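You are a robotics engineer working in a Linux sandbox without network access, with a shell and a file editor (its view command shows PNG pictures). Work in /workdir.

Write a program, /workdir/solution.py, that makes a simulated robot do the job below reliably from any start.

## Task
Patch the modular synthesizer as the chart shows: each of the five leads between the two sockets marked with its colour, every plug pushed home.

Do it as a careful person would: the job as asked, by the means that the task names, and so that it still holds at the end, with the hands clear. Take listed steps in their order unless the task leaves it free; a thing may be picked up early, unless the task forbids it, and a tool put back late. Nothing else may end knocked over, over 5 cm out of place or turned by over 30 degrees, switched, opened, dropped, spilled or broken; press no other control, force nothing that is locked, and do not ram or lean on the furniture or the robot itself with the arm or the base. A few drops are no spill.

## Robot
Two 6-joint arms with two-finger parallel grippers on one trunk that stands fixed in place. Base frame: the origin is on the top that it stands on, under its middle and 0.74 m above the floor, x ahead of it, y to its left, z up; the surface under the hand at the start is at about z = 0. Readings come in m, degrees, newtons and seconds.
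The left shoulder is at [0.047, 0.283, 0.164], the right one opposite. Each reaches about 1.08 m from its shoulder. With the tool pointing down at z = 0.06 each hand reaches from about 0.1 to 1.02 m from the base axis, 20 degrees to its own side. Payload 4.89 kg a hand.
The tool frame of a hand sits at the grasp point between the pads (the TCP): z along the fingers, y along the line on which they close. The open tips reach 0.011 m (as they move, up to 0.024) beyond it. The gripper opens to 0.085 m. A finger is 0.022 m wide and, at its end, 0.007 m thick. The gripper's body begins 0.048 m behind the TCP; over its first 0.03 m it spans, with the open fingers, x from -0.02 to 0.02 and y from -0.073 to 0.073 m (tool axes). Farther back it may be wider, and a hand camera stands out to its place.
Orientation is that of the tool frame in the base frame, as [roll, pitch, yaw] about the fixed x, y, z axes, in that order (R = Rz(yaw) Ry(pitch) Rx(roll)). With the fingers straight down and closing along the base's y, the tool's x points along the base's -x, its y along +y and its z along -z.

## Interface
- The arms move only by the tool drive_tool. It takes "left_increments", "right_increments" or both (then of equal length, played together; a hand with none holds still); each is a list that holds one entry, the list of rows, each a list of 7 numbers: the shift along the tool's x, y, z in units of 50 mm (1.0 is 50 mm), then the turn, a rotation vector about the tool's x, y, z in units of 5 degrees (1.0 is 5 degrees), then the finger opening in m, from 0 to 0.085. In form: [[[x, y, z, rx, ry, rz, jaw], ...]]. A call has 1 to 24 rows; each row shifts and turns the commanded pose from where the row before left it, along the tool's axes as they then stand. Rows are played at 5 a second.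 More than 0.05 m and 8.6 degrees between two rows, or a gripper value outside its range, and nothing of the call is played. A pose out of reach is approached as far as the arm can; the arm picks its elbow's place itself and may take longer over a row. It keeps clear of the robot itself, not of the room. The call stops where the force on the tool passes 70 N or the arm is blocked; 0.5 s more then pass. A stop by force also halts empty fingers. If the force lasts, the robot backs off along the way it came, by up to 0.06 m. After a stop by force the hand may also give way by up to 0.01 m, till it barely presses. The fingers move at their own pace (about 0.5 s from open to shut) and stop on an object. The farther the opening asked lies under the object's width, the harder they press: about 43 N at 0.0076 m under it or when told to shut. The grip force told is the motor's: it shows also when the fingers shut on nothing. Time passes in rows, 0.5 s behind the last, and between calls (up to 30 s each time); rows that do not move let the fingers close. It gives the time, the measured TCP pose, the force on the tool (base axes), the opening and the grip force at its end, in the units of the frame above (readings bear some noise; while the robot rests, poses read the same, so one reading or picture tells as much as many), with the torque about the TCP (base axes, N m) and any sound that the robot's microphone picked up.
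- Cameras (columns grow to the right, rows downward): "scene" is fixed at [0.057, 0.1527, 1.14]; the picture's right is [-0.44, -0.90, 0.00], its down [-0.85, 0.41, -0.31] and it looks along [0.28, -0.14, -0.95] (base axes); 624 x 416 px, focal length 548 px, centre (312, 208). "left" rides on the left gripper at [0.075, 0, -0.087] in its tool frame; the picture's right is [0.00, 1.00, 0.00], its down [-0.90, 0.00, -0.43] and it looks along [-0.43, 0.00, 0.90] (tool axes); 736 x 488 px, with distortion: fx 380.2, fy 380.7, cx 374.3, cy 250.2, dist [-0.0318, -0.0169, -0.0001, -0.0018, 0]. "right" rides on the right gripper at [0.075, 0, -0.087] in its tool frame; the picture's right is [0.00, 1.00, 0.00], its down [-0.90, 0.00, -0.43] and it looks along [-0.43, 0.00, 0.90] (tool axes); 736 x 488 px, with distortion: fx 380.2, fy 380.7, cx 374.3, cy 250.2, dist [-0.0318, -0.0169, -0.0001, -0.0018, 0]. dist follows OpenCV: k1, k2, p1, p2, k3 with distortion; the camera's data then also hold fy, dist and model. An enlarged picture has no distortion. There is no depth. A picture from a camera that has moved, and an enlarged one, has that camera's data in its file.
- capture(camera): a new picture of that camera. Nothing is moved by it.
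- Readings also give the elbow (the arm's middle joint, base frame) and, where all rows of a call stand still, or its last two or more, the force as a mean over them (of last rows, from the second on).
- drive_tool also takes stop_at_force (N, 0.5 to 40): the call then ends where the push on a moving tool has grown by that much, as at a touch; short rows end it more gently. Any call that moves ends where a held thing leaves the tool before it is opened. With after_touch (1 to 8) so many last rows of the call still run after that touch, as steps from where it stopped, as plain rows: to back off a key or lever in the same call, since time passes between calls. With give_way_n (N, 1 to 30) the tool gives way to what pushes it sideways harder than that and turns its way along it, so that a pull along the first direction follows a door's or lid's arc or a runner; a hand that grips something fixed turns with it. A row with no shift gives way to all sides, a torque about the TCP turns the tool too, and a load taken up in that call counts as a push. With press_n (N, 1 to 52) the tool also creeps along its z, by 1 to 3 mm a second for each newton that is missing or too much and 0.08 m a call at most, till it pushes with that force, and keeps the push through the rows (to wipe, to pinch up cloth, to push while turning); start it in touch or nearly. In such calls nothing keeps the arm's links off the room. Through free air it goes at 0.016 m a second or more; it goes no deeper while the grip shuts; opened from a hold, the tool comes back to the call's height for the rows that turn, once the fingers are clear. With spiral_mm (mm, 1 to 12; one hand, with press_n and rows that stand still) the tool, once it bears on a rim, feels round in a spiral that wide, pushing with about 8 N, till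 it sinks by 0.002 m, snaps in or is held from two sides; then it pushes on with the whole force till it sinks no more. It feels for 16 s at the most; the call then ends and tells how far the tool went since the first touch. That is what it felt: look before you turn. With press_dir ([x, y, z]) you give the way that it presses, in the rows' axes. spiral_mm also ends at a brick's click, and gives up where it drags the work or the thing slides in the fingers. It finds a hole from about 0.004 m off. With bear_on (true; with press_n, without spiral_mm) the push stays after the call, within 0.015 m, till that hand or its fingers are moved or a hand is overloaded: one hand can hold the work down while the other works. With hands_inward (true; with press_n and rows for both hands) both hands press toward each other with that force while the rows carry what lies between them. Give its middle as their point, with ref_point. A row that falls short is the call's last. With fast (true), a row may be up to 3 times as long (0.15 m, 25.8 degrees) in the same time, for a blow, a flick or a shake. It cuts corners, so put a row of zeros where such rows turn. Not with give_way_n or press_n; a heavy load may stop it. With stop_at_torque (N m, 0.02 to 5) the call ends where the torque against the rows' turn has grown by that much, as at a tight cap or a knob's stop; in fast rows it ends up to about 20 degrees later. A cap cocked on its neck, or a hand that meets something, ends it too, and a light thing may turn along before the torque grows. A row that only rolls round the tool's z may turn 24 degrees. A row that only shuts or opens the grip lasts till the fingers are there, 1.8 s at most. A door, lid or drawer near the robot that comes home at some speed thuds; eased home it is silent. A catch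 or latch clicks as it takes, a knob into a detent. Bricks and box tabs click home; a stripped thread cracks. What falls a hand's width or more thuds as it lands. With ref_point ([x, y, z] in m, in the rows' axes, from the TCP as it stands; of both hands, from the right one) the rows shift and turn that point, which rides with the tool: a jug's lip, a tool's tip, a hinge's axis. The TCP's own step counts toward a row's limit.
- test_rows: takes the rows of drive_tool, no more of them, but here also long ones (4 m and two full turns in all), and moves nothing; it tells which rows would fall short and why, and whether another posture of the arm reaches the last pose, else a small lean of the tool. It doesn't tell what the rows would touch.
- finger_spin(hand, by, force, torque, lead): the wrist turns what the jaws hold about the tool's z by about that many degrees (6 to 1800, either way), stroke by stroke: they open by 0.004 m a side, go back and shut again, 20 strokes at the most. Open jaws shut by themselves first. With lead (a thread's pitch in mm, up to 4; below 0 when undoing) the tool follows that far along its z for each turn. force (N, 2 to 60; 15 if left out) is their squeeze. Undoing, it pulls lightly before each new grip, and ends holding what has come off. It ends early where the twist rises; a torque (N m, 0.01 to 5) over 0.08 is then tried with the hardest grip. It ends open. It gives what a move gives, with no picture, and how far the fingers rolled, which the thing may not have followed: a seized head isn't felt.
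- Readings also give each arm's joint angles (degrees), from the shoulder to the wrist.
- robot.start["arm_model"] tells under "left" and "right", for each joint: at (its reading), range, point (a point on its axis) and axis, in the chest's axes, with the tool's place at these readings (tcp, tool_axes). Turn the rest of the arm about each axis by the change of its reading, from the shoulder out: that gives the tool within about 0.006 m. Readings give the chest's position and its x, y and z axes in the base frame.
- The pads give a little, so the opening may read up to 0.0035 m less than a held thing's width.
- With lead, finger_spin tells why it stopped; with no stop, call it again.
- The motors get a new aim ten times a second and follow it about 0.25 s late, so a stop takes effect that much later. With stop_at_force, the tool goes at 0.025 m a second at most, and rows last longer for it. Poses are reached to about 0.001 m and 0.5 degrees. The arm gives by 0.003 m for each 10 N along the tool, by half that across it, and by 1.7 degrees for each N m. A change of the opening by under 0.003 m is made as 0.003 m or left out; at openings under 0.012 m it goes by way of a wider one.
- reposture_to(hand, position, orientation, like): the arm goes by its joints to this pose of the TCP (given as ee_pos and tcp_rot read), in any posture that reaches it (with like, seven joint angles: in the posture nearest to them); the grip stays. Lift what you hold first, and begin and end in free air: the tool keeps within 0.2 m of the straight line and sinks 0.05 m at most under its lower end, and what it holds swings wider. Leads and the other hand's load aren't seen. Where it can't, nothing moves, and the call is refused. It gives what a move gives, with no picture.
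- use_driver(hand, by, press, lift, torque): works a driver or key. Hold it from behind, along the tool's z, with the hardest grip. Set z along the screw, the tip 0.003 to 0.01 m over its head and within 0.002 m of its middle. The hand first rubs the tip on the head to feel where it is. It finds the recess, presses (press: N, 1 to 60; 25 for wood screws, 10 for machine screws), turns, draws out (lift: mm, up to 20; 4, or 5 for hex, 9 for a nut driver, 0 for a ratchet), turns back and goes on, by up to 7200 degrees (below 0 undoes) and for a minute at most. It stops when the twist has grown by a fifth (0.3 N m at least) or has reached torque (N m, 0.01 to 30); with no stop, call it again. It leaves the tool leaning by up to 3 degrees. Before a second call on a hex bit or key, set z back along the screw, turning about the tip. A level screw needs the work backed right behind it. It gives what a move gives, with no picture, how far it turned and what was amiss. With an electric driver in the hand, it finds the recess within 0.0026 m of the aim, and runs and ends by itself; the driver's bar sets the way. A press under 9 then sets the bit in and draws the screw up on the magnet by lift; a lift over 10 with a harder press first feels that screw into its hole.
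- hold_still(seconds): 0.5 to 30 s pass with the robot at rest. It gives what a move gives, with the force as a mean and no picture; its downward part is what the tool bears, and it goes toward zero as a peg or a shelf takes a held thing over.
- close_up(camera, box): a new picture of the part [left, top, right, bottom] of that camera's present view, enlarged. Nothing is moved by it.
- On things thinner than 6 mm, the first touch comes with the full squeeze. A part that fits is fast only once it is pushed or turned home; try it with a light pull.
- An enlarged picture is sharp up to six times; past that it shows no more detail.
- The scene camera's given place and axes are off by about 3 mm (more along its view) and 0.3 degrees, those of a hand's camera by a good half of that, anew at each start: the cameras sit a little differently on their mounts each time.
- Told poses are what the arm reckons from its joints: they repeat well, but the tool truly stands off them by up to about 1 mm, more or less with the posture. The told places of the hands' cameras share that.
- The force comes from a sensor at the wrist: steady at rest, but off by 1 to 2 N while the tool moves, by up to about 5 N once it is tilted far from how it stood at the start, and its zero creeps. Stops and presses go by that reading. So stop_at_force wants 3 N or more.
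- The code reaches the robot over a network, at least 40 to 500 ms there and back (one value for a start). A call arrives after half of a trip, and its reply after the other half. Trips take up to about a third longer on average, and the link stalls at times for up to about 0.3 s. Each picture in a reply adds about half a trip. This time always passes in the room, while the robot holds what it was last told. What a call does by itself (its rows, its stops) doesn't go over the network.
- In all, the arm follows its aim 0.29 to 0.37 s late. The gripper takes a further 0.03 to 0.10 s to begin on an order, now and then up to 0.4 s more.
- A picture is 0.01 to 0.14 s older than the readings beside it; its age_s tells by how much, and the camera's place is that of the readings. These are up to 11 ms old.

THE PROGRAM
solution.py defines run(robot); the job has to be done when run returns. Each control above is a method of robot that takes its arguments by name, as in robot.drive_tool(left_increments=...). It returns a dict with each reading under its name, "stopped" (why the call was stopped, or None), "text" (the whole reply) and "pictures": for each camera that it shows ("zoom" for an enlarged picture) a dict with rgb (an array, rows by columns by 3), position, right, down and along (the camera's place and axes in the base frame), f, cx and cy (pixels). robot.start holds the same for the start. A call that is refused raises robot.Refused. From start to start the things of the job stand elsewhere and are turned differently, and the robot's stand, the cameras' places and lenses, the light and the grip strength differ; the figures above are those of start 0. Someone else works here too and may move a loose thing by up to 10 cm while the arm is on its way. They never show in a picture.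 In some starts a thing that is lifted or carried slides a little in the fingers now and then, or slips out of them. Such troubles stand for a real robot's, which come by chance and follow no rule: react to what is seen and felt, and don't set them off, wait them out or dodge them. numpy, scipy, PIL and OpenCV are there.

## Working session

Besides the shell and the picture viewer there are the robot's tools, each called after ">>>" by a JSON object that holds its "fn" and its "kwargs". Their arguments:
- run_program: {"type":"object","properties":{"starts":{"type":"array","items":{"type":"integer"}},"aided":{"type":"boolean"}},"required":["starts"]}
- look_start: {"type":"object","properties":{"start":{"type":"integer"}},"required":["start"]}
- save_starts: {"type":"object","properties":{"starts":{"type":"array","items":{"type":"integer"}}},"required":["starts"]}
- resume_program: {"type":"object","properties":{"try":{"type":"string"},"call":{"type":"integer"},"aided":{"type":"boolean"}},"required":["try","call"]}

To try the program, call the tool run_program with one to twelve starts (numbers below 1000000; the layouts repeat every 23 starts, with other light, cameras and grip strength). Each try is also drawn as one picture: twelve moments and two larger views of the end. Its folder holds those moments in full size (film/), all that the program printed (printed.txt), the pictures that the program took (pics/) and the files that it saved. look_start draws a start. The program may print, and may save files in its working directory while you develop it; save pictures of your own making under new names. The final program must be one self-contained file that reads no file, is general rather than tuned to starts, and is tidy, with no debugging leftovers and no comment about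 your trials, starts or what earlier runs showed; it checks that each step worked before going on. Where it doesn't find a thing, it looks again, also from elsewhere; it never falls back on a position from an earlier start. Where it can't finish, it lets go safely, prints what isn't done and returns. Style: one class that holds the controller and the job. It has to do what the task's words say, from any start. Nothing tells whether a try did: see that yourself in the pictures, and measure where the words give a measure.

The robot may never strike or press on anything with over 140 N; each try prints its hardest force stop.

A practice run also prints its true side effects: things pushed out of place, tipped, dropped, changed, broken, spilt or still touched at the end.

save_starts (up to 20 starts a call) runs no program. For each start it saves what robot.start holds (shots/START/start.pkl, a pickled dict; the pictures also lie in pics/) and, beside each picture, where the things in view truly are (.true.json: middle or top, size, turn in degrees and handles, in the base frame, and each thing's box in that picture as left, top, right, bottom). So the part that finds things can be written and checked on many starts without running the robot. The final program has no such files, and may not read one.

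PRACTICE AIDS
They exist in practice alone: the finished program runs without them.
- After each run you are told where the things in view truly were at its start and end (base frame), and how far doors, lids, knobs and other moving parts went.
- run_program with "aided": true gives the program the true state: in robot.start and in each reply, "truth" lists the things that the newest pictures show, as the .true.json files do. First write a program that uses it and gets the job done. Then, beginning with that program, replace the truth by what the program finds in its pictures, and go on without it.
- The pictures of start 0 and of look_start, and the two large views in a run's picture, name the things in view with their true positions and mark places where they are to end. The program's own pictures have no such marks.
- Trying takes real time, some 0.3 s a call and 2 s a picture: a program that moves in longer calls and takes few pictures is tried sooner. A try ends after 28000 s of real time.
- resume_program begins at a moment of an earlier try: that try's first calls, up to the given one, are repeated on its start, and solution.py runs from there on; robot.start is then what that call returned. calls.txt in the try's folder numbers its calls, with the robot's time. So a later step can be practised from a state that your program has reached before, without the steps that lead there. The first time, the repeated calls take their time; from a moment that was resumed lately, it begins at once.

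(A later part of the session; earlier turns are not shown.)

```bash
cd /workdir && cat src/0_head.py src/1_init.py src/2_arms.py src/3_motion.py
```

```text
"""Patch a modular synthesizer as its chart shows.

One hand lifts a plug by its pin, the other takes it over by the barrel and pushes it into its socket.
Lengths are in metres, angles in radians and forces in newtons, in the robot's base frame.
"""
import itertools
from types import SimpleNamespace as Record

import cv2
import numpy as np
from scipy.ndimage import gaussian_filter1d, map_coordinates
from scipy.optimize import least_squares
from scipy.spatial.distance import cdist
from scipy.spatial.transform import Rotation

AHEAD, LEFT, UP = np.eye(3)
HANDS = ("left", "right")
OTHER = {"left": "right", "right": "left"}
SIDE = {"left": 1, "right": -1}
HUES = {"red": 0, "yellow": 45, "green": 135, "blue": 223, "purple": 267}

# A plug, measured back from the tip of its pin, and its cable.
PIN_END, BARREL_END, PLUG_END = 0.028, 0.060, 0.072
BARREL_MIDDLE = (PIN_END + BARREL_END) / 2
PIN_RADIUS, BARREL_RADIUS = 0.0032, 0.007
CABLE_LENGTH = 0.38
EDGE_INSET = 0.5  # pixels by which shading and rounded rims draw the coloured edge in

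# The synthesizer's case around its sockets, and the chart's stand.
CASE_HEIGHT, KNOB_BEHIND = 0.058, 0.041
CASE_FRONT, CASE_BACK, CASE_SIDE = 0.026, 0.085, 0.051
CHART_WIDTH, CHART_HEIGHT = 0.42, 0.265

# The gripper, in its tool frame.
JAW_OPEN, FINGERTIP = 0.085, 0.0238
CAMERA = np.array([0.075, 0.0, -0.087])

# How a plug is held for plugging in: by the barrel, leaning so that the cable passes the palm.
BARREL_HOLD = Record(by_pin=False, tip=np.array([0.0139, 0.0, 0.0641]), axis=np.array([np.sin(0.26), 0.0, np.cos(0.26)]))
HOVER = 0.10
PUSH, SNAG = 46, 7

# Where to feel for a socket's hole: the cable tends to swing the tip of a held plug towards the camera.
PIVOT_TO_TIP = 0.05
PROBES = 0.001 * np.array([(1.3, 0), (3.3, 0), (-0.7, 0), (5.3, 0), (2.3, 1.5), (2.3, -1.5), (7.3, 0), (0.3, 1.5),
                           (0.3, -1.5), (-2.7, 0), (4.3, 1.5), (4.3, -1.5), (9.3, 0), (-4.7, 0), (6.3, 1.5), (6.3, -1.5),
                           (11.3, 0), (-1.7, 1.5), (-1.7, -1.5), (-6.7, 0), (13.3, 0)])

# Where a lead that is laid out from a socket may have its free pin: straight on, and to the side that it curls to.
LANDINGS = np.array([[0.28, 0.0], [0.24, 0.055], [0.195, 0.11]])

# The robot's own post, the gap that moves keep, and how far apart a lead's ends may be drawn.
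POLE = Record(middle=0.6 * UP, axes=np.eye(3), half=np.array([0.05, 0.05, 0.6]))
POLE_BEADS = np.array([[0, 0, z, 0.05] for z in np.arange(0, 1, 0.04)])
MARGIN = 0.012
SPAN = 0.78 * CABLE_LENGTH
LOOP_REACH = 0.9 * CABLE_LENGTH

ROUNDS = 45


def norm(vectors):
    return np.sqrt(np.sum(np.square(vectors), axis=-1))


def unit(vectors):
    return np.asarray(vectors, float) / np.maximum(norm(vectors), 1e-12)[..., None]


def cross(a, b):
    return np.array([a[1] * b[2] - a[2] * b[1], a[2] * b[0] - a[0] * b[2], a[0] * b[1] - a[1] * b[0]])


def level(vector):
    return np.asarray(vector) * [1, 1, 0]


def heading(angle):
    return np.array([np.cos(angle), np.sin(angle), 0.0])


def spin(axis, angle):
    x, y, z = axis
    skew = np.array([[0, -z, y], [z, 0, -x], [-y, x, 0]])
    return np.eye(3) + np.sin(angle) * skew + (1 - np.cos(angle)) * (skew @ skew)


def turn_about(axis, a, b):
    """The angle about the axis that leads from direction a to direction b."""
    return np.arctan2(axis @ cross(a, b), a @ b - (a @ axis) * (b @ axis))


def angle_between(a, b):
    return np.arccos(np.clip(a @ b, -1, 1))


def turn_between(axes_a, axes_b):
    return np.arccos(np.clip((np.sum(axes_a * axes_b) - 1) / 2, -1, 1))


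def frame(z, towards_x):
    """Axes (as columns) with the given z, and x as near to the given direction as can be."""
    z = unit(z)
    x = unit(towards_x - z * (z @ towards_x))
    return np.column_stack([x, cross(z, x), z])


def beads(a, b, radius, gap):
    """Spheres (x, y, z, radius) that fill a rod from a to b."""
    count = int(np.ceil(norm(np.subtract(b, a)) / gap)) + 1
    return np.column_stack([np.linspace(a, b, count), np.full(count, radius)])


def box_distance(box, points):
    excess = np.abs((points - box.middle) @ box.axes) - box.half
    return norm(np.maximum(excess, 0)) + np.minimum(excess.max(axis=-1), 0)


def box_hides(box, eye, points):
    start, step = (eye - box.middle) @ box.axes, (points - eye) @ box.axes + 1e-12
    a, b = (-box.half - start) / step, (box.half - start) / step
    enter, leave = np.minimum(a, b).max(axis=-1), np.maximum(a, b).min(axis=-1)
    return (enter < leave) & (enter < 1) & (leave > 0)


def segment_distance(a, b, points):
    share = np.clip((points - a) @ (b - a) / max((b - a) @ (b - a), 1e-12), 0, 1)
    return norm(points - a - share[..., None] * (b - a))


def point_on(plug, from_tip):
    return plug.tip - np.multiply.outer(from_tip, plug.axis)


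class Patcher:
    """The controller of the two arms, and the job.

    A step that doesn't work out raises RuntimeError; the job then takes stock and tries again.
    """

    def __init__(self, robot):
        self.robot, self.reply = robot, robot.start
        chest = np.array(robot.start["chest position"], float)
        self.arms = {hand: self.build_arm(robot.start["arm_model"][hand], chest) for hand in HANDS}
        self.jaw = {hand: JAW_OPEN for hand in HANDS}
        self.held = {hand: None for hand in HANDS}
        self.mount = {hand: np.zeros(9) for hand in HANDS}
        self.white, self.shapes = {}, {}
        self.case = self.chart = self.sockets = self.patch = None
        self.wall = np.inf
        self.bumps = np.zeros((0, 4))
        self.filled, self.trails, self.proud = {}, {}, {}
        self.curls, self.failures = dict.fromkeys(HUES, 0), dict.fromkeys(HUES, 0)
        self.loose = {colour: [] for colour in HUES}
        self.random, self.setbacks, self.trouble = np.random.default_rng(0), 0, None

    def ranked(self, options):
        """Options (cost, ...) from the cheapest on; after setbacks chance has a say, so that a retry differs."""
        return sorted(options, key=lambda option: option[0] + 0.15 * min(self.setbacks, 5) * self.random.random())

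    # ------------------------------------------------------------------ the arms' geometry

    @staticmethod
    def build_arm(model, chest):
        used = [0, 1, 3, 4, 5, 6]
        arm = Record(at=np.radians(model["at"])[used], limits=np.radians(model["range"])[used],
                     points=np.array(model["point"])[used] + chest, axes=unit(np.array(model["axis"])[used]),
                     tcp=np.array(model["tcp"]) + chest,
                     tool=Rotation.from_matrix(np.array(model["tool_axes"]).T).as_matrix())
        root, shoulder, elbow, forearm_end = arm.points[:4]
        hinge = arm.axes[1]
        arm.hand_length = (arm.tcp - arm.points[4]) @ arm.tool[:, 2]
        wrist = arm.tcp - arm.hand_length * arm.tool[:, 2]
        arm.offset = (wrist - root) @ hinge
        arm.knuckle = (wrist - forearm_end) @ arm.axes[4]
        arm.upper, arm.fore = (link - hinge * (link @ hinge) for link in (elbow - shoulder, forearm_end - elbow))
        out, bend = hinge * np.sign(arm.offset), wrist - arm.knuckle * arm.axes[4]
        base = level(root) + shoulder[2] * UP
        arm.links = [beads(base - 0.13 * UP, base + 0.02 * UP, 0.078, 0.05),
                     np.vstack([beads(base + 0.05 * out, base + 0.158 * out, 0.066, 0.04),
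                                beads(base + 0.138 * out, elbow + 0.131 * out, 0.06, 0.05)]),
                     np.vstack([beads(elbow + 0.02 * out, elbow + 0.14 * out, 0.064, 0.05),
                                beads(elbow, forearm_end, 0.05, 0.045)]),
                     beads(forearm_end - 0.02 * out, bend, 0.05, 0.04),
                     beads(bend - 0.015 * unit(wrist - bend), wrist, 0.05, 0.04)]
        return arm

    def chain(self, hand, joints):
        """How each link is turned and shifted from where the arm's model has it."""
        arm = self.arms[hand]
        turn, shift, links = np.eye(3), np.zeros(3), []
        for axis, point, angle in zip(arm.axes, arm.points, joints - arm.at):
            step = spin(axis, angle)
            shift = shift + turn @ (point - step @ point)
            turn = turn @ step
            links.append((turn, shift))
        return links

    def posture(self, hand, place, axes):
        """The arm's state for a pose of the tool, with the elbow up as it starts; None if there is none."""
        arm = self.arms[hand]
        hinge = arm.axes[1]
        wrist = place - arm.hand_length * axes[:, 2] - arm.points[0]
        reach = wrist[0] ** 2 + wrist[1] ** 2 - arm.offset ** 2
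        if reach < 0.06 ** 2:
            return None
        pan = turn_about(arm.axes[0], np.sqrt(reach) * cross(hinge, UP) + arm.offset * hinge, wrist)
        back = spin(arm.axes[0], -pan)
        tool = back @ axes
        if abs(hinge @ tool[:, 2]) > 0.93:
            return None
        knuckle = unit(cross(hinge, tool[:, 2])) * np.sign(cross(hinge, arm.tool[:, 2]) @ arm.axes[4])
        end = arm.points[0] + back @ wrist - knuckle * arm.knuckle - arm.points[1]
        end -= hinge * (end @ hinge)
        upper, fore = norm(arm.upper), norm(arm.fore)
        cosine = (end @ end - upper ** 2 - fore ** 2) / (2 * upper * fore)
        if not -0.93 < cosine < 0.96:
            return None
        elbow = np.arccos(cosine) - turn_about(hinge, arm.upper, arm.fore)
        lift = turn_about(hinge, arm.upper + spin(hinge, elbow) @ arm.fore, end)
        pitch = turn_about(hinge, arm.axes[4], knuckle)
        tool = spin(hinge, -pitch) @ tool
        yaw = turn_about(arm.axes[4], arm.tool[:, 2], tool[:, 2])
        roll = turn_about(arm.axes[5], arm.tool[:, 0], spin(arm.axes[4], -yaw) @ tool[:, 0])
        joints = arm.at + [pan, lift, elbow, (pitch - lift - elbow) * np.sign(arm.axes[3] @ hinge), yaw, roll]
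        middle = arm.limits.mean(axis=1)
        joints = (joints - middle + np.pi) % (2 * np.pi) - np.pi + middle
        if np.any(joints < arm.limits[:, 0] + 0.04) or np.any(joints > arm.limits[:, 1] - 0.04):
            return None
        return Record(hand=hand, place=np.asarray(place, float), axes=axes, joints=joints)

    def state(self, hand):
        return Record(hand=hand, place=self.reply[hand + "_ee_pos"] + self.mount[hand][6:],
                      axes=Rotation.from_euler("xyz", self.reply[hand + "_tcp_rot"], degrees=True).as_matrix(),
                      joints=np.radians(np.delete(self.reply[hand + "_joint angles"], 2)))

    def width(self, hand):
        return self.reply[hand + "_width"]

    def force(self, hand):
        return np.array(self.reply[hand + "_ft_force"], float)

    @staticmethod
    def finger_root(width):
        """Where a finger is hinged to its linkage at an opening: y and z in the tool frame."""
        y = 0.0075 + width / 2
        return y, np.sqrt(0.0575 ** 2 - (y - 0.0132) ** 2) - 0.0776

    def finger_boxes(self, hand):
        state, width = self.state(hand), self.width(hand)
        y, z = self.finger_root(width)
        parts = [((0, sign * (width / 2 + 0.0045), z + 0.026), (0.011, 0.004, 0.019)) for sign in (1, -1)]
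        parts += [((0, sign * (y + 0.008), z + 0.004), (0.014, 0.012, 0.016)) for sign in (1, -1)]
        parts += [((0, sign * (y / 2 + 0.036), z / 2 - 0.037), (0.016, 0.034 - y / 2, 0.03)) for sign in (1, -1)]
        parts += [((0, 0, -0.16), (0.036, 0.04, 0.09))]
        return [Record(middle=state.place + state.axes @ middle, axes=state.axes, half=np.array(half))
                for middle, half in parts]

    def hand_spheres(self, width):
        """Spheres that fill a hand with its camera, in the tool frame."""
        width = round(width, 3)
        if width not in self.shapes:
            y, z = self.finger_root(width)
            crank = 0.8 * (1 - width / JAW_OPEN) - 0.13
            knuckle = np.array([0, 0.0306 + 0.0318 * np.cos(crank), 0.0318 * np.sin(crank) - 0.0836])
            parts = [beads((0, y + 0.013, z - 0.005), knuckle, 0.015, 0.018)]
            for x in (-1, 1):
                pad = (0.0065 * x, width / 2 + 0.004)
                parts += [beads((*pad, z + 0.040), (*pad, z + 0.010), 0.0045, 0.008),
                          beads((0.0105 * x, width / 2, z + 0.044), (0.0105 * x, width / 2 + 0.007, z + 0.044), 0, 1),
                          beads((0.004 * x, y + 0.002, z + 0.014), (0.004 * x, y + 0.006, z), 0.010, 0.02),
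                          beads((0.011 * x, y, z - 0.002), (0.011 * x, 0.013, -0.07), 0.009, 0.02)]
            finger = np.vstack(parts)
            self.shapes[width] = np.vstack([finger, finger * [1, -1, 1, 1],
                                            beads((0, 0, -0.098), (0, 0, -0.262), 0.046, 0.033),
                                            beads(CAMERA + [0.003, 0, -0.008], (0.05, 0, -0.125), 0.024, 0.025),
                                            beads((-0.042, 0, -0.09), (-0.042, 0, -0.115), 0.024, 0.025)])
        return self.shapes[width]

    def spheres(self, state, width=None):
        """An arm as spheres in the room: those of its links, and those of its hand."""
        if not hasattr(state, "links"):
            state.links = [np.column_stack([link[:, :3] @ turn.T + shift, link[:, 3]])
                           for link, (turn, shift) in zip(self.arms[state.hand].links,
                                                          self.chain(state.hand, state.joints))]
        shape = self.hand_spheres(self.width(state.hand) if width is None else width)
        return state.links, np.column_stack([shape[:, :3] @ state.axes.T + state.place, shape[:, 3]])

    # ------------------------------------------------------------------ clearance

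    def room_gap(self, spheres, roomy=False, skip=None):
        """The least gap between spheres and the room; if roomy, the space of the cables over the panel counts too."""
        points = spheres[:, :3]
        boxes = [box for box in (POLE, self.case, self.chart) if box]
        if roomy and self.filled:
            boxes.append(Record(middle=self.case.middle, axes=self.case.axes, half=self.case.half + [0, 0, 0.075]))
        gaps = [points[:, 2], self.wall - points[:, 0]] + [box_distance(box, points) for box in boxes]
        standing = [beads(self.sockets[index], self.sockets[index] + 0.045 * UP, 0.009, 0.009)
                    for index in self.filled if index != skip]
        return min((np.min(gaps, axis=0) - spheres[:, 3]).min(), self.gap(spheres, np.vstack([self.bumps] + standing)))

    @staticmethod
    def gap(a, b):
        return (cdist(a[:, :3], b[:, :3]) - a[:, 3:] - b[:, 3]).min() if len(a) and len(b) else np.inf

    def clearance(self, states, others=None, widths=None, roomy=False, skip=None):
        """The least gap of the arms in these states to the room, to themselves and to the other arm."""
        everyone = {hand: self.state(hand) for hand in HANDS if hand not in states} | (others or {}) | states
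        bodies = {hand: self.spheres(state, (widths or {}).get(hand)) for hand, state in everyone.items()}
        (links_a, palm_a), (links_b, palm_b) = bodies.values()
        least = min(self.gap(palm_a, palm_b), self.gap(np.vstack([*links_a, palm_a]), np.vstack(links_b)) - 0.02,
                    self.gap(np.vstack(links_a), palm_b) - 0.02)
        for hand, state in states.items():
            links, palm = bodies[hand]
            if roomy and self.held[hand]:
                plug = self.plug_in(state)
                palm = np.vstack([palm, beads(plug.tip, point_on(plug, PLUG_END), BARREL_RADIUS, 0.02)])
            least = min(least, self.room_gap(np.vstack([*links[2:], palm]), roomy, skip),
                        self.gap(palm, np.vstack(links[:2])), self.gap(palm[palm[:, 3] < 0.04], links[2]),
                        self.gap(np.vstack(links[3:]), np.vstack(links[:2])), self.gap(links[1], POLE_BEADS))
        return least

    def plug_in(self, state):
        """Where the plug that a hand holds is, with the hand in this state."""
        hold = self.held[state.hand]
        return Record(tip=state.place + state.axes @ hold.tip, axis=state.axes @ hold.axis)

    def span(self, states):
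        """How far apart the ends of the lead in hand are, where both are fast."""
        holders = [hand for hand in HANDS if self.held[hand]]
        ends = [point_on(self.plug_in(states.get(hand) or self.state(hand)), PLUG_END) for hand in holders]
        ends += [self.sockets[index] + (PLUG_END - PIN_END) * UP for index, colour in self.filled.items()
                 if holders and colour == self.held[holders[0]].colour]
        return norm(ends[0] - ends[1]) if len(ends) == 2 else 0.0

    def loop_depth(self, spheres):
        """How deep spheres are within the reach of the finished leads' loops."""
        loops = [self.sockets[self.patch[colour]] + (PLUG_END - PIN_END) * UP
                 for colour in set(self.filled.values()) if not self.missing(colour)]
        return np.max([(LOOP_REACH - cdist(spheres[:, :3], ends).sum(axis=1)) / 2 + spheres[:, 3] for ends in loops],
                      initial=0)

    def may_catch(self, states):
        return any((self.held[hand] and self.filled) or self.loop_depth(self.spheres(state)[1]) > 0
                   for hand, state in states.items())

    def exposure(self, way):
        """How much a way sweeps the hands sideways through the loops."""
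        return sum(self.loop_depth(self.spheres(b[hand])[1])
                   * (norm(level(b[hand].place - a[hand].place)) + 0.08 * turn_between(a[hand].axes, b[hand].axes))
                   for a, b in zip(way, way[1:]) for hand in a)

    # ------------------------------------------------------------------ motion

    def turning(self, start, goal):
        """The tool's axes on the way between two states, by the share of the way; big turns follow the joints."""
        if np.abs(goal.joints - start.joints).max() < 1.0:
            vector = Rotation.from_matrix(start.axes.T @ goal.axes).as_rotvec()
            return lambda share: start.axes @ spin(unit(vector), share * norm(vector))
        tool = self.arms[start.hand].tool
        return lambda share: self.chain(start.hand, start.joints + share * (goal.joints - start.joints))[-1][0] @ tool

    def leg(self, starts, goals, step=0.04):
        """The states, row by row, of a straight move that eases in and out; None if an arm can't follow it."""
        turnings = {hand: self.turning(starts[hand], goal) for hand, goal in goals.items()}
        rows = 0.0
        for hand, goal in goals.items():
            samples = [turnings[hand](share) for share in np.linspace(0, 1, 7)]
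            turn = 6 * max(turn_between(a, b) for a, b in zip(samples, samples[1:]))
            rows = max(rows, norm(goal.place - starts[hand].place) / step, turn / np.radians(7.5))
        count = int(np.ceil(rows)) + 2
        speeds = np.minimum(1, np.minimum(np.arange(count) + 0.5, count - np.arange(count) - 0.5) / 2)
        way, last = [], starts
        for share in np.cumsum(speeds)[:-1] / speeds.sum():
            way.append({hand: self.posture(hand, starts[hand].place + share * (goal.place - starts[hand].place),
                                           turnings[hand](share)) for hand, goal in goals.items()})
            if not all(way[-1].values()):
                return None
        for states in way + [goals]:
            if any(np.abs(states[hand].joints - last[hand].joints).max() > 0.6 for hand in goals):
                return None
            last = states
        return way + [goals]

    def route(self, goals, widths=None, detours=25):
        """Legs that lead to the goals clear of everything and without straining the lead; None if none is found."""
        starts = {hand: self.state(hand) for hand in goals}
        others = {hand: self.state(hand) for hand in HANDS if hand not in goals}
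        widths = {hand: max(self.width(hand), (widths or {}).get(hand, 0)) for hand in goals}
        margin = min(MARGIN, *(self.clearance(ends, others, widths, roomy=True) - 0.002 for ends in (starts, goals)))
        slack = max(SPAN, self.span(starts), self.span(goals)) + 0.005

        def raised(states, by):
            return [{hand: self.shifted(state, by * UP) for hand, state in states.items()}] if by else []

        def aside(scatter):
            share = self.random.uniform(0.2, 0.8)
            return {hand: self.posture(hand, starts[hand].place + share * (goal.place - starts[hand].place)
                                       + self.random.normal(0, scatter, 3) + scatter * UP,
                                       self.turning(starts[hand], goal)(self.random.uniform()))
                    for hand, goal in goals.items()}

        def laid(stops):
            if all(all(stop.values()) for stop in stops):
                legs = [self.leg(a, b) for a, b in zip([starts] + stops, stops + [goals])]
                if all(legs) and all(self.span(states) <= slack for way in legs for states in way):
                    return legs
            return None

        rises = (0, 0.04, 0.09, 0.15) if self.filled else (0, 0.09)
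        plans = [(up + down, laid(raised(starts, up) + raised(goals, down))) for up in rises for down in rises]
        plans = self.ranked([(rise + 300 * self.exposure(sum(legs, [starts])), legs) for rise, legs in plans if legs])
        for legs in itertools.chain((legs for _, legs in plans),
                                    (laid([aside(0.05 + 0.1 * i / detours)]) for i in range(detours))):
            if legs and all(self.clearance(states, others, widths, True) >= margin for way in legs for states in way):
                return legs
        return None

    def drive(self, rows, **options):
        """Play rows for one hand or both; tells why the call stopped, if it did."""
        self.reply = self.robot.drive_tool(**{hand + "_increments": [[[float(value) for value in row] for row in part]]
                                              for hand, part in rows.items()}, **options)
        self.log("STOP", self.reply["stopped"]) if self.reply["stopped"] else None  #D
        return self.reply["stopped"]

    def play(self, way, **options):
        rows = {}
        for hand in way[0]:
            states = [self.state(hand)] + [states[hand] for states in way]
            rows[hand] = [[*a.axes.T @ (b.place - a.place) / 0.05,
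                           *Rotation.from_matrix(a.axes.T @ b.axes).as_rotvec(degrees=True) / 5, self.jaw[hand]]
                          for a, b in zip(states, states[1:])]
        return self.drive(rows, **options)

    def off_by(self, goals):
        return max(norm(self.state(hand).place - goal.place) + 0.1 * turn_between(self.state(hand).axes, goal.axes)
                   for hand, goal in goals.items())

    def follow(self, way):
        """Go along a way, and tell whether the arm got there; where a cable may catch, go back at the first pull."""
        gone = [{hand: self.state(hand) for hand in way[0]}]
        for wary, part in itertools.groupby(way, self.may_catch):
            part = list(part)
            for rows in (part[first:first + 24] for first in range(0, len(part), 24)):
                stopped = self.play(rows, **({"stop_at_force": SNAG} if wary else {}))
                gone += rows
                if stopped:
                    self.log("SNAG", [(h, self.force(h), self.state(h).place * 1000) for h in way[0]])  #D
                    self.scene()  #D
                    here = int(np.argmin([self.off_by(states) for states in gone]))
                    self.play(gone[max(here - 2, 0):here + 1][::-1], stop_at_force=3 * SNAG)
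                    raise RuntimeError("a move met with resistance")
                if 0.004 < self.off_by(rows[-1]) < 0.015:
                    self.play(rows[-1:], stop_at_force=SNAG)
                if self.off_by(rows[-1]) > 0.008:
                    self.log("SHORT", self.off_by(rows[-1]), self.reply["text"][-300:])  #D
                    return False
        for hand, goal in way[-1].items():  #D
            self.log("  at", hand, self.state(hand).place * 1000, "err", (self.state(hand).place - goal.place) * 1000, np.degrees(turn_between(self.state(hand).axes, goal.axes)), "F", self.force(hand), "w", self.width(hand), "j", np.degrees(self.state(hand).joints).round(), "D %.0f" % (1000 * self.loop_depth(self.spheres(goal)[1])))  #D
        return True

    def travel(self, options, widths=None):
        """Go to the first option that has a route; each has its goals for one hand or both. Gives that option."""
        for option in itertools.islice(options, 12):
            legs = self.route(option.goals, widths)
            if legs:
                self.jaw.update(widths or {})
                if all(self.follow(way) for way in legs):
                    return option
        raise RuntimeError("no free way was found")

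    def glide(self, goal, step=0.025):
        """A short straight move whose way has been checked before."""
        way = goal and self.leg({goal.hand: self.state(goal.hand)}, {goal.hand: goal}, step)
        if not way or not self.follow(way):
            raise RuntimeError("a straight move is out of reach")

    def shifted(self, state, shift):
        return self.posture(state.hand, state.place + shift, state.axes)

    def nudge(self, hand, shift, step=0.004, **options):
        """Shift the commanded pose, whatever the arm has given way by; tells whether the call stopped."""
        count = int(np.clip(np.ceil(norm(shift) / step), 1, 24))
        return self.drive({hand: [[*shift @ self.state(hand).axes / 0.05 / count, 0, 0, 0, self.jaw[hand]]] * count},
                          **options)

    def set_jaw(self, hand, width):
        self.jaw[hand] = width
        self.nudge(hand, np.zeros(3))
        self.log("  jaw", hand, width, self.width(hand), self.reply[hand + "_finger_force"], self.force(hand))  #D

    def reachable(self, hand, poses, width=None, margin=MARGIN):
        """Options for travel out of (cost, place, axes): those that are free, the cheapest and nearest first."""
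        now = self.state(hand)
        states = [(cost, self.posture(hand, place, axes)) for cost, place, axes in poses]
        states = [(cost + 0.15 * np.abs(state.joints - now.joints).max()
                   + 15 * self.loop_depth(self.spheres(state, width)[1]), state) for cost, state in states if state]
        for _, state in self.ranked(states):
            if self.span({hand: state}) <= SPAN and self.clearance({hand: state}, None, {hand: width}, True) >= margin:
                yield Record(goals={hand: state})

    def parked(self, hand):
        side = SIDE[hand] * LEFT
        return self.posture(hand, 0.36 * AHEAD + 0.54 * side + 0.36 * UP, frame(-UP, -side))

    def park(self, hand):
        side, spot = SIDE[hand] * LEFT, self.parked(hand).place
        if norm(self.state(hand).place - spot) > 0.02:
            poses = [(norm(shift) * 5 + 0.2 * abs(yaw), spot + shift, frame(-UP, spin(UP, yaw) @ -side))
                     for shift in (0 * UP, 0.1 * UP, -0.1 * side) for yaw in np.radians([0, -45, 45, -90, 90])]
            self.travel(self.reachable(hand, poses, JAW_OPEN), {hand: JAW_OPEN})
```

```bash
cd /workdir && cat src/4_pictures.py
```

```text
    # ------------------------------------------------------------------ pictures

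    def snap(self, hand):
        return self.develop(hand, self.robot.capture(camera=hand)["pictures"][hand])

    def develop(self, hand, picture):
        """Turn a picture into a view: free of distortion and colour cast, with what may hide things in it."""
        f, cx, cy = picture["f"], picture["cx"], picture["cy"]
        lens = np.array([[f, 0, cx], [0, f, cy], [0, 0, 1]])
        taken = np.array([[f, 0, cx], [0, picture.get("fy", f), cy], [0, 0, 1]])
        distortion = np.array(picture.get("dist", np.zeros(5)), float)
        rgb = cv2.undistort(np.asarray(picture["rgb"], np.float32), taken, distortion, None, lens)
        if hand not in self.white:
            pixels = cv2.blur(rgb, (5, 5))[::4, ::4].reshape(-1, 3)
            value = pixels.max(axis=1)
            grey = pixels[(pixels.min(axis=1) > 0.6 * value) & (value > np.median(value)) & (value < 250)]
            self.white[hand] = np.median(grey / grey.mean(axis=1, keepdims=True), axis=0).astype(np.float32)
        axes = Rotation.from_matrix(np.array([picture[key] for key in ("right", "down", "along")])).as_matrix()
        state = self.state(hand)
        eye = state.place - self.mount[hand][6:] + state.axes @ CAMERA
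        view = Record(hand=hand, rgb=cv2.GaussianBlur(rgb / self.white[hand], (0, 0), 0.7), f=f, lens=lens,
                      centre=np.array([cx, cy]), told=(eye, axes),
                      fingers=[box for side in HANDS for box in self.finger_boxes(side)], tints={})
        self.mount_view(view, self.mount[hand])
        self.dump(view)  #D
        return view

    @staticmethod
    def mount_view(view, mount):
        """Correct a view's pose by its camera's shift and turn on the mount, and by its arm's offset."""
        eye, axes = view.told
        view.eye = eye + mount[:3] @ axes + mount[6:]
        view.axes = Rotation.from_rotvec(mount[3:6]).as_matrix() @ axes

    @staticmethod
    def project(view, points):
        local = (points - view.eye) @ view.axes.T
        return view.centre + view.f * local[..., :2] / np.maximum(local[..., 2:], 1e-3)

    @staticmethod
    def rays(view, pixels):
        return unit((np.asarray(pixels) - view.centre) / view.f @ view.axes[:2] + view.axes[2])

    def on_plane(self, view, pixels, point, normal=UP):
        rays = self.rays(view, pixels)
        return view.eye + rays * ((point - view.eye) @ normal / (rays @ normal))[..., None]

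    def triangulate(self, sightings):
        """The point nearest to the rays of (view, pixel) pairs, and how far the worst ray misses it."""
        rays = [(view.eye, self.rays(view, pixel)) for view, pixel in sightings]
        across = [np.eye(3) - np.outer(ray, ray) for _, ray in rays]
        point = np.linalg.solve(sum(across) + 1e-9 * np.eye(3), sum(m @ eye for m, (eye, _) in zip(across, rays)))
        return point, max(norm(m @ (point - eye)) for m, (eye, _) in zip(across, rays))

    @staticmethod
    def sample(image, pixels):
        return map_coordinates(image, [pixels[..., 1], pixels[..., 0]], order=1, cval=0.0)

    def visible(self, view, points):
        pixels = self.project(view, points)
        seen = np.all((pixels > 3) & (pixels < np.array(view.rgb.shape[1::-1]) - 4), axis=-1)
        for box in view.fingers + ([self.case] if self.case else []):
            seen &= ~box_hides(box, view.eye, points)
        return seen

    @staticmethod
    def tint(view, colour):
        """How strongly each pixel shows the colour, and the mask of the pixels that have it."""
        if colour not in view.tints:
            red, green, blue = cv2.split(view.rgb)
            a, b, hue = red - (green + blue) / 2, (green - blue) * 0.866, np.radians(HUES[colour])
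            along, across = a * np.cos(hue) + b * np.sin(hue), b * np.cos(hue) - a * np.sin(hue)
            strength = np.maximum(along - 1.5 * np.abs(across), 0).astype(np.float32)
            mask = strength > 0.3 * np.maximum(np.maximum(red, green), blue) + 4
            view.tints[colour] = Record(strength=strength, mask=mask.astype(np.float32))
        return view.tints[colour]

    def other_lead(self, view, colour, pixels):
        """Whether a lead of another colour shows at these pixels, and so may hide this one."""
        return sum(self.sample(self.tint(view, name).mask, pixels) for name in HUES if name != colour) > 0.5

    def blobs(self, view, colour, thickness):
        """Patches of a colour that are thicker than so many pixels (a number, or one for each pixel)."""
        mask = cv2.morphologyEx(self.tint(view, colour).mask.astype(np.uint8), cv2.MORPH_CLOSE, np.ones((3, 3)))
        depth = cv2.distanceTransform(mask, cv2.DIST_L2, cv2.DIST_MASK_PRECISE)
        count, labels = cv2.connectedComponents((2 * depth - 1 > thickness).astype(np.uint8))
        found = []
        for label in range(1, count):
            rows, columns = np.nonzero(labels == label)
            radius = depth[rows, columns].max()
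            pixels = np.column_stack([columns, rows])
            middle = np.average(pixels, axis=0, weights=depth[rows, columns] ** 2)
            seeds = []
            for index in np.argsort(norm(pixels - middle) / 20 - depth[rows, columns]):
                seed = Record(pixel=pixels[index], radius=depth[rows[index], columns[index]])
                if seed.radius > 0.75 * radius and all(norm(seed.pixel - old.pixel) > old.radius for old in seeds):
                    seeds.append(seed)
            found.append(Record(pixel=middle, radius=radius, reach=norm(pixels - middle).max(), seeds=seeds))
        return found

    # ------------------------------------------------------------------ finding the synthesizer and the chart

    def find_rings(self, view, height):
        """Pixels of the sockets in a view: bright rings round a dark hole, on a dark panel."""
        step, corner, size = 0.001, np.array([0.0, -0.5, height]), (750, 1000)
        to_view = view.lens @ view.axes @ np.column_stack([step * AHEAD, step * LEFT, corner - view.eye])
        plan = cv2.warpPerspective(view.rgb.min(axis=2), to_view, size, flags=cv2.INTER_LINEAR | cv2.WARP_INVERSE_MAP,
                                   borderValue=255)

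        def around(radius):
            shifts = [np.round(radius / step * heading(angle)[:2]).astype(int) for angle in np.arange(12) * np.pi / 6]
            return np.sort([np.roll(plan, shift, axis=(0, 1)) for shift in shifts], axis=0)

        ring, outside = around(0.0065)[2], around(0.0108)[9]
        score = cv2.blur((ring - np.maximum(outside, cv2.blur(plan, (3, 3)))) / (ring + 20), (3, 3))
        rows, columns = np.nonzero((score == cv2.dilate(score, np.ones((21, 21)))) & (score > 0.15))
        offsets = np.stack(np.meshgrid(*[np.arange(-5, 5.1, 0.25)] * 2), axis=-1).reshape(-1, 2)
        offsets = offsets[norm(offsets) < 4.6]
        holes = []
        for middle in np.column_stack([columns, rows]).astype(float):
            for _ in range(5):
                grey = self.sample(plan, middle + offsets)
                dark = np.clip(np.percentile(grey, 55) - grey, 0, None) + 1e-6
                middle = middle + dark @ offsets / dark.sum()
            holes.append(corner + step * np.append(middle, 0))
        return self.project(view, np.reshape(holes, (-1, 3)))

    def measure_panel(self, views):
        """Fit the sockets, and the cameras' true places on their mounts, to the rings that the views agree on."""
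        tracks = []
        for view in views:
            for pixel in self.find_rings(view, CASE_HEIGHT):
                point = self.on_plane(view, pixel, CASE_HEIGHT * UP)
                near = [track for track in tracks if norm(track.point - point) < 0.015]
                if not near:
                    tracks.append(Record(point=point, sightings=[]))
                (near or tracks[-1:])[0].sightings.append((view, pixel))
        tracks = [track for track in tracks
                  if len(track.sightings) >= max(2, 0.6 * sum(self.visible(view, track.point) for view in views))
                  and self.triangulate(track.sightings)[1] < 0.008]
        tracks = [track for track in tracks if not any(
            norm(track.point - other.point) < 0.035 and len(other.sightings) > len(track.sightings) for other in tracks)]
        if len(tracks) < 2 * len(HUES):
            return False

        def unpack(values):
            points = np.column_stack([values[19:].reshape(-1, 2), np.full(len(tracks), values[18])])
            return {"left": values[:9], "right": values[9:18]}, points

        def misfit(values):
            mounts, points = unpack(values)
            for view in views:
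                self.mount_view(view, mounts[view.hand])
            errors = [(self.project(view, point) - pixel) / 0.5
                      for track, point in zip(tracks, points) for view, pixel in track.sightings]
            return np.concatenate(errors + [values[:18] / np.tile(np.repeat([0.0015, 0.003, 0.0005], 3), 2)])

        first = np.concatenate([np.zeros(18), [CASE_HEIGHT]] + [track.point[:2] for track in tracks])
        fit = least_squares(misfit, first, loss="soft_l1", x_scale=0.001)
        self.log("panel", len(tracks), "rms", np.sqrt(np.mean(misfit(fit.x) ** 2)) * 0.5, fit.x[:19] * 1000)  #D
        self.mount, self.sockets = unpack(fit.x)
        steps = np.array([b - a for a, b in itertools.combinations(self.sockets, 2)])
        angles = np.arctan2(steps[:, 1], steps[:, 0])
        trial = np.radians(np.arange(-30, 30, 0.1))
        yaw = trial[np.argmax(np.exp(20 * (np.cos(4 * (angles - trial[:, None])) - 1)) @ norm(steps))]
        axes = spin(UP, yaw)
        local = self.sockets @ axes
        low = local.min(axis=0) * [1, 1, 0] - [CASE_FRONT, CASE_SIDE, 0]
        high = local.max(axis=0) * [1, 1, 0] + [CASE_BACK, CASE_SIDE, CASE_HEIGHT]
        self.case = Record(middle=axes @ (low + high) / 2, axes=axes, half=(high - low) / 2)
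        last_row = self.sockets[local[:, 0] > local[:, 0].max() - 0.01]
        knobs = last_row + axes[:, 0] * KNOB_BEHIND + 0.004 * UP
        brackets = [level(self.case.middle) + sign * axes[:, 1] * (self.case.half[1] + 0.007) - 0.006 * UP
                    for sign in (1, -1)]
        self.bumps = np.array([[*point, 0.015] for point in (*knobs, *brackets)])
        return True

    def read_chart(self, views):
        """Find the chart's coloured dots in two views and lay their pattern over the sockets."""
        dots = []
        for colour in HUES:
            rounds = [[blob for blob in self.blobs(view, colour, 7) if blob.reach < blob.radius - 2] for view in views]
            for a, b in itertools.product(*rounds):
                point, miss = self.triangulate([(views[0], a.pixel), (views[1], b.pixel)])
                if miss < 0.002 and 0.03 < point[2] < CHART_HEIGHT and point[0] > self.case.middle[0]:
                    dots.append((colour, point))
        points = np.reshape([point for _, point in dots], (-1, 3))
        self.log("dots", len(dots))  #D
        if len(dots) < 2 * len(HUES):
            return False
        planes = [(a, unit(cross(b - a, c - a))) for a, b, c in itertools.combinations(points, 3)
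                  if norm(cross(b - a, c - a)) > 0.002]
        planes = [(a, normal) for a, normal in planes if abs(normal[1]) < 0.6]
        if not planes:
            return False
        on_sheet = max((np.abs((points - a) @ normal) < 0.004 for a, normal in planes), key=np.sum)
        colours, points = [colour for (colour, _), keep in zip(dots, on_sheet) if keep], points[on_sheet]
        if any(colours.count(colour) != 2 for colour in HUES):
            return False
        origin = points.mean(axis=0)
        normal = np.linalg.svd(points - origin)[2][2]
        sheet = frame(normal * -np.sign(normal[0]), UP)
        drawn = (points - origin) @ sheet[:, :2]
        real = ((self.sockets - self.case.middle) @ self.case.axes)[:, :2]

        best = None
        for scale in itertools.product(np.arange(0.5, 1.6, 0.05), repeat=2):
            for anchor in real:
                nearest = norm(((drawn - drawn[0]) / scale + anchor)[:, None] - real).argmin(axis=1)
                if len(set(nearest)) < len(drawn) or (best and np.array_equal(nearest, best.nearest)):
                    continue
                plane = np.column_stack([real, np.ones(len(real))])
                mapping = np.linalg.lstsq(plane[nearest], drawn, rcond=None)[0]
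                if norm(plane[nearest] @ mapping - drawn).max() > 0.005 or np.abs(mapping[[0, 1], [1, 0]]).max() > 0.1:
                    continue
                spare = origin + np.delete(plane, nearest, axis=0) @ mapping @ sheet[:, :2].T
                grey = views[0].rgb.mean(axis=2)
                hole, paper = (self.sample(grey, self.project(views[0], spare + shift * sheet[:, 1]))
                               for shift in (0, 0.012))
                marked = np.sum(hole < 0.75 * paper)
                if not best or marked > best.marked:
                    best = Record(nearest=nearest, marked=marked, middle=origin + sheet[:, 1] * mapping[2, 1])
        if not best:
            return False
        self.patch = {colour: [int(i) for i, name in zip(best.nearest, colours) if name == colour] for colour in HUES}
        foot = best.middle - sheet[:, 0] * best.middle[2] / sheet[2, 0]
        half = np.array([CHART_HEIGHT / sheet[2, 0] / 2, CHART_WIDTH / 2, 0.1])
        self.chart = Record(middle=foot + sheet @ (half * [1, 0, -1]), axes=sheet, half=half)
        self.wall = (foot + sheet[:, 0] * 2 * half[0])[0] + 0.02
        return True

    # ------------------------------------------------------------------ finding plugs

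    def outline(self, view, plug):
        """Points on the edge of a plug's barrel and tail as the view sees it, and directions out of that edge."""
        towards = view.eye - point_on(plug, BARREL_MIDDLE)
        near = unit(towards - plug.axis * (towards @ plug.axis))
        across = cross(plug.axis, near)
        points, outward = [], []
        stations = [(s, BARREL_RADIUS) for s in np.linspace(PIN_END + 0.003, BARREL_END - 0.003, 6)]
        if abs(unit(towards) @ plug.axis) < 0.75:
            stations += [(BARREL_END + 0.006, 0.0039), (BARREL_END + 0.009, 0.0035)]
        for side in (across, -across):
            for station, radius in stations:
                points.append(point_on(plug, station) + radius * side)
                outward.append(side)
            for station, sign in ((PIN_END, 1), (BARREL_END, -1)):
                rim = point_on(plug, station)
                facing = unit(view.eye - rim) @ plug.axis * sign
                bulge = -near if facing > 0 else near
                angles = (52, 62) if sign < 0 else (35, 45, 55) if facing > 0 else (8, 24, 40)
                for angle in np.radians(angles):
                    radial = np.cos(angle) * bulge + np.sin(angle) * side
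                    tangent = cross(plug.axis, radial)
                    normal = unit(cross(tangent, view.eye - rim))
                    points.append(rim + BARREL_RADIUS * radial)
                    outward.append(normal * np.sign(normal @ (radial + sign * plug.axis)))
        return np.array(points), np.array(outward)

    def edges(self, view, colour, plug, search):
        """Where the colour really ends near the points of a plug's outline that are in sight."""
        points, outward = self.outline(view, plug)
        seen = self.visible(view, points) & self.visible(view, points + 0.001 * outward)
        points, outward = points[seen], outward[seen]
        pixels = self.project(view, points)
        normals = unit(self.project(view, points + 0.0005 * outward) - pixels)
        reach = max(search * view.f / norm(view.eye - plug.tip), 2.0) + 1
        offsets = np.arange(-reach, reach + 0.01, 0.25)
        probes = pixels[:, None] + offsets[:, None] * normals[:, None]
        tint = self.tint(view, colour)
        strength = self.sample(tint.strength, probes)
        fall = -gaussian_filter1d(strength, 2, axis=1, order=1, mode="nearest") * 4
        fall *= self.sample(tint.mask, probes - 2 * normals[:, None]) > 0.5
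        peak, each = np.argmax(fall, axis=1), np.arange(len(points))
        good = fall[each, peak] > 0.08 * strength.max(axis=1) + 1.5
        good &= (peak > 1) & (peak < len(offsets) - 2)
        good &= self.sample(tint.mask, probes[each, peak] + 3.5 * normals) < 0.5
        borders = np.where(good[:, None], probes[each, peak], pixels)
        clear = ~(self.other_lead(view, colour, borders + 1.5 * normals) | self.other_lead(view, colour, borders + 3 * normals))
        good &= clear
        return Record(points=points[good], ends=np.sign(np.round(outward[good] @ plug.axis, 3)), normals=normals[good],
                      pixels=borders[good], expected=clear.sum())

    def fit_plug(self, views, colour, guess, spread=(0.01, 0.01, 0.01, 0.5, 0.5), sideways=None, search=0.005):
        """Move a guessed plug till its outline lies on the edges in the views; None if there are hardly any.

        The spread tells how far off the guess may be: shifted lengthwise, sideways and across; turned sideways
        and across. Sideways is level unless given. Shading draws the edges in, which is fitted along.
        """
        pivot = point_on(guess, BARREL_MIDDLE)
        sideways = cross(guess.axis, UP) + 1e-6 * LEFT if sideways is None else sideways
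        axes = frame(guess.axis, sideways)[:, [2, 0, 1]]
        prior = np.array([*spread, 0.5, 0.001])

        def placed(values):
            axis = unit(guess.axis + axes[:, 1:] @ values[3:5])
            return Record(tip=pivot + axes @ values[:3] + axis * BARREL_MIDDLE, axis=axis)

        def errors(values, plug, found):
            moved = placed(values)
            turn = frame(plug.axis, sideways) @ frame(moved.axis, sideways).T
            points = [(edge.points - plug.tip - np.outer(edge.ends * values[6], plug.axis)) @ turn + moved.tip
                      for edge in found]
            return values[5] - EDGE_INSET + np.concatenate([
                np.sum((self.project(view, part) - edge.pixels) * edge.normals, axis=1)
                for view, part, edge in zip(views, points, found)])

        values = np.zeros(7)
        for reach in (search, search, search / 2, 0.0018, 0.0015):
            plug = placed(values)
            found = [self.edges(view, colour, plug, reach) for view in views]
            if sum(len(edge.points) for edge in found) < 6:
                return None
            for _ in range(4):
                error = errors(values, plug, found)
                slope = np.column_stack([(errors(values + step, plug, found) - error) / 1e-5 for step in 1e-5 * np.eye(7)])
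                weight = 2 / (1 + (error / (reach * 600)) ** 2)
                values = values - np.linalg.solve(slope.T * weight @ slope + np.diag(prior ** -2.0),
                                                  slope.T @ (weight * error) + values / prior ** 2)
        close = np.split(np.abs(errors(values, plug, found)) < 1.5, np.cumsum([len(edge.points) for edge in found])[:-1])
        plug = placed(values)
        plug.support = min(int(part.sum()) for part in close)
        plug.match = min((part.sum() + 1) / (edge.expected + 1) for part, edge in zip(close, found))
        plug.foot = sum(int(np.sum(part & (edge.ends > 0))) for part, edge in zip(close, found))
        plug.inset = values[5:] * [1, 1000]  #D
        return plug

    def likeness(self, views, colour, middle, axes):
        """For each axis, how much the views look like a plug with this barrel middle that points that way."""
        score = np.zeros(len(axes))
        for view in views:
            mask = self.tint(view, colour).mask
            across = unit(np.cross(axes, view.eye - middle))
            for stations, sideways, weight in (((0.031, 0.037, 0.051, 0.057), (-0.0045, 0, 0.0045), 1.0),
                                               ((0.032, 0.044, 0.056), (-0.010, 0.010), -0.5),
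                                               ((0.065, 0.070, 0.076), (0,), 0.4),
                                               ((0.068,), (-0.007, 0.007), -0.2),
                                               ((0.008, 0.014, 0.020), (0,), -0.4)):
                points = np.array([middle + (BARREL_MIDDLE - station) * axes + offset * across
                                   for station in stations for offset in sideways])
                pixels = self.project(view, points)
                shown = np.where(self.visible(view, points), self.sample(mask, pixels), 0.5)
                shown = np.maximum(shown, 0.5 * self.other_lead(view, colour, pixels) * (weight > 0))
                score += weight * shown.mean(axis=0)
        return score / len(views)

    def find_plugs(self, views, colour):
        """The plugs of a colour that two views both show, the most certain first."""
        seeds = []
        for view in views:
            rows, columns = np.indices(view.rgb.shape[:2])
            sink = ((columns - view.centre[0]) * view.axes[0, 2] + (rows - view.centre[1]) * view.axes[1, 2]
                    + view.f * view.axes[2, 2])
            per_metre = np.maximum(-sink, 0.3 * view.f) / max(view.eye[2] - 0.02, 0.05)
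            seeds.append([seed for blob in self.blobs(view, colour, 0.009 * per_metre) for seed in blob.seeds])
        index = np.arange(400) + 0.5
        rise = 1 - index / 200
        directions = np.column_stack([np.sqrt(1 - rise ** 2) * wave(2.39996 * index) for wave in (np.cos, np.sin)]
                                     + [rise])

        def on_chart(middle):
            return self.chart and box_distance(self.chart, middle) < (0.003 if middle[2] < 0.02 else 0.012)

        guesses = []
        for a, b in itertools.product(*seeds):
            middle, miss = self.triangulate([(views[0], a.pixel), (views[1], b.pixel)])
            sizes = [seed.radius * ((middle - view.eye) @ view.axes[2]) / view.f for seed, view in zip((a, b), views)]
            if (miss < 0.003 and -0.03 < middle[2] < 0.4 and 0.005 < min(sizes) and max(sizes) < 0.012
                    and not on_chart(middle)):
                score = self.likeness(views, colour, middle, directions) - 0.1 * np.abs(rise)
                guesses.append((score.max(), middle, directions[np.argmax(score)]))

        def known(middle):
            return any(norm(self.project(view, middle) - self.project(view, point_on(other, BARREL_MIDDLE)))
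                       < 0.011 * view.f / norm(middle - view.eye) for other in plugs for view in views)

        plugs = []
        for _, middle, axis in sorted(guesses, key=lambda guess: -guess[0])[:12]:
            plug = not known(middle) and self.fit_plug(views, colour, Record(tip=middle + axis * BARREL_MIDDLE, axis=axis))
            if plug:
                middle = point_on(plug, BARREL_MIDDLE)
                score, reverse = self.likeness(views, colour, middle, np.array([plug.axis, -plug.axis]))
                self.log("  cand", colour, middle * 1000, plug.axis, score, reverse, plug.match, plug.support, plug.inset)  #D
                if (plug.match > 0.4 and score > max(reverse + 0.15, 0.8) and score + plug.match > 1.7 and plug.support > 5
                        and middle[2] > 0 and not on_chart(middle) and not known(middle)):
                    plugs.append(plug)
        return plugs
```

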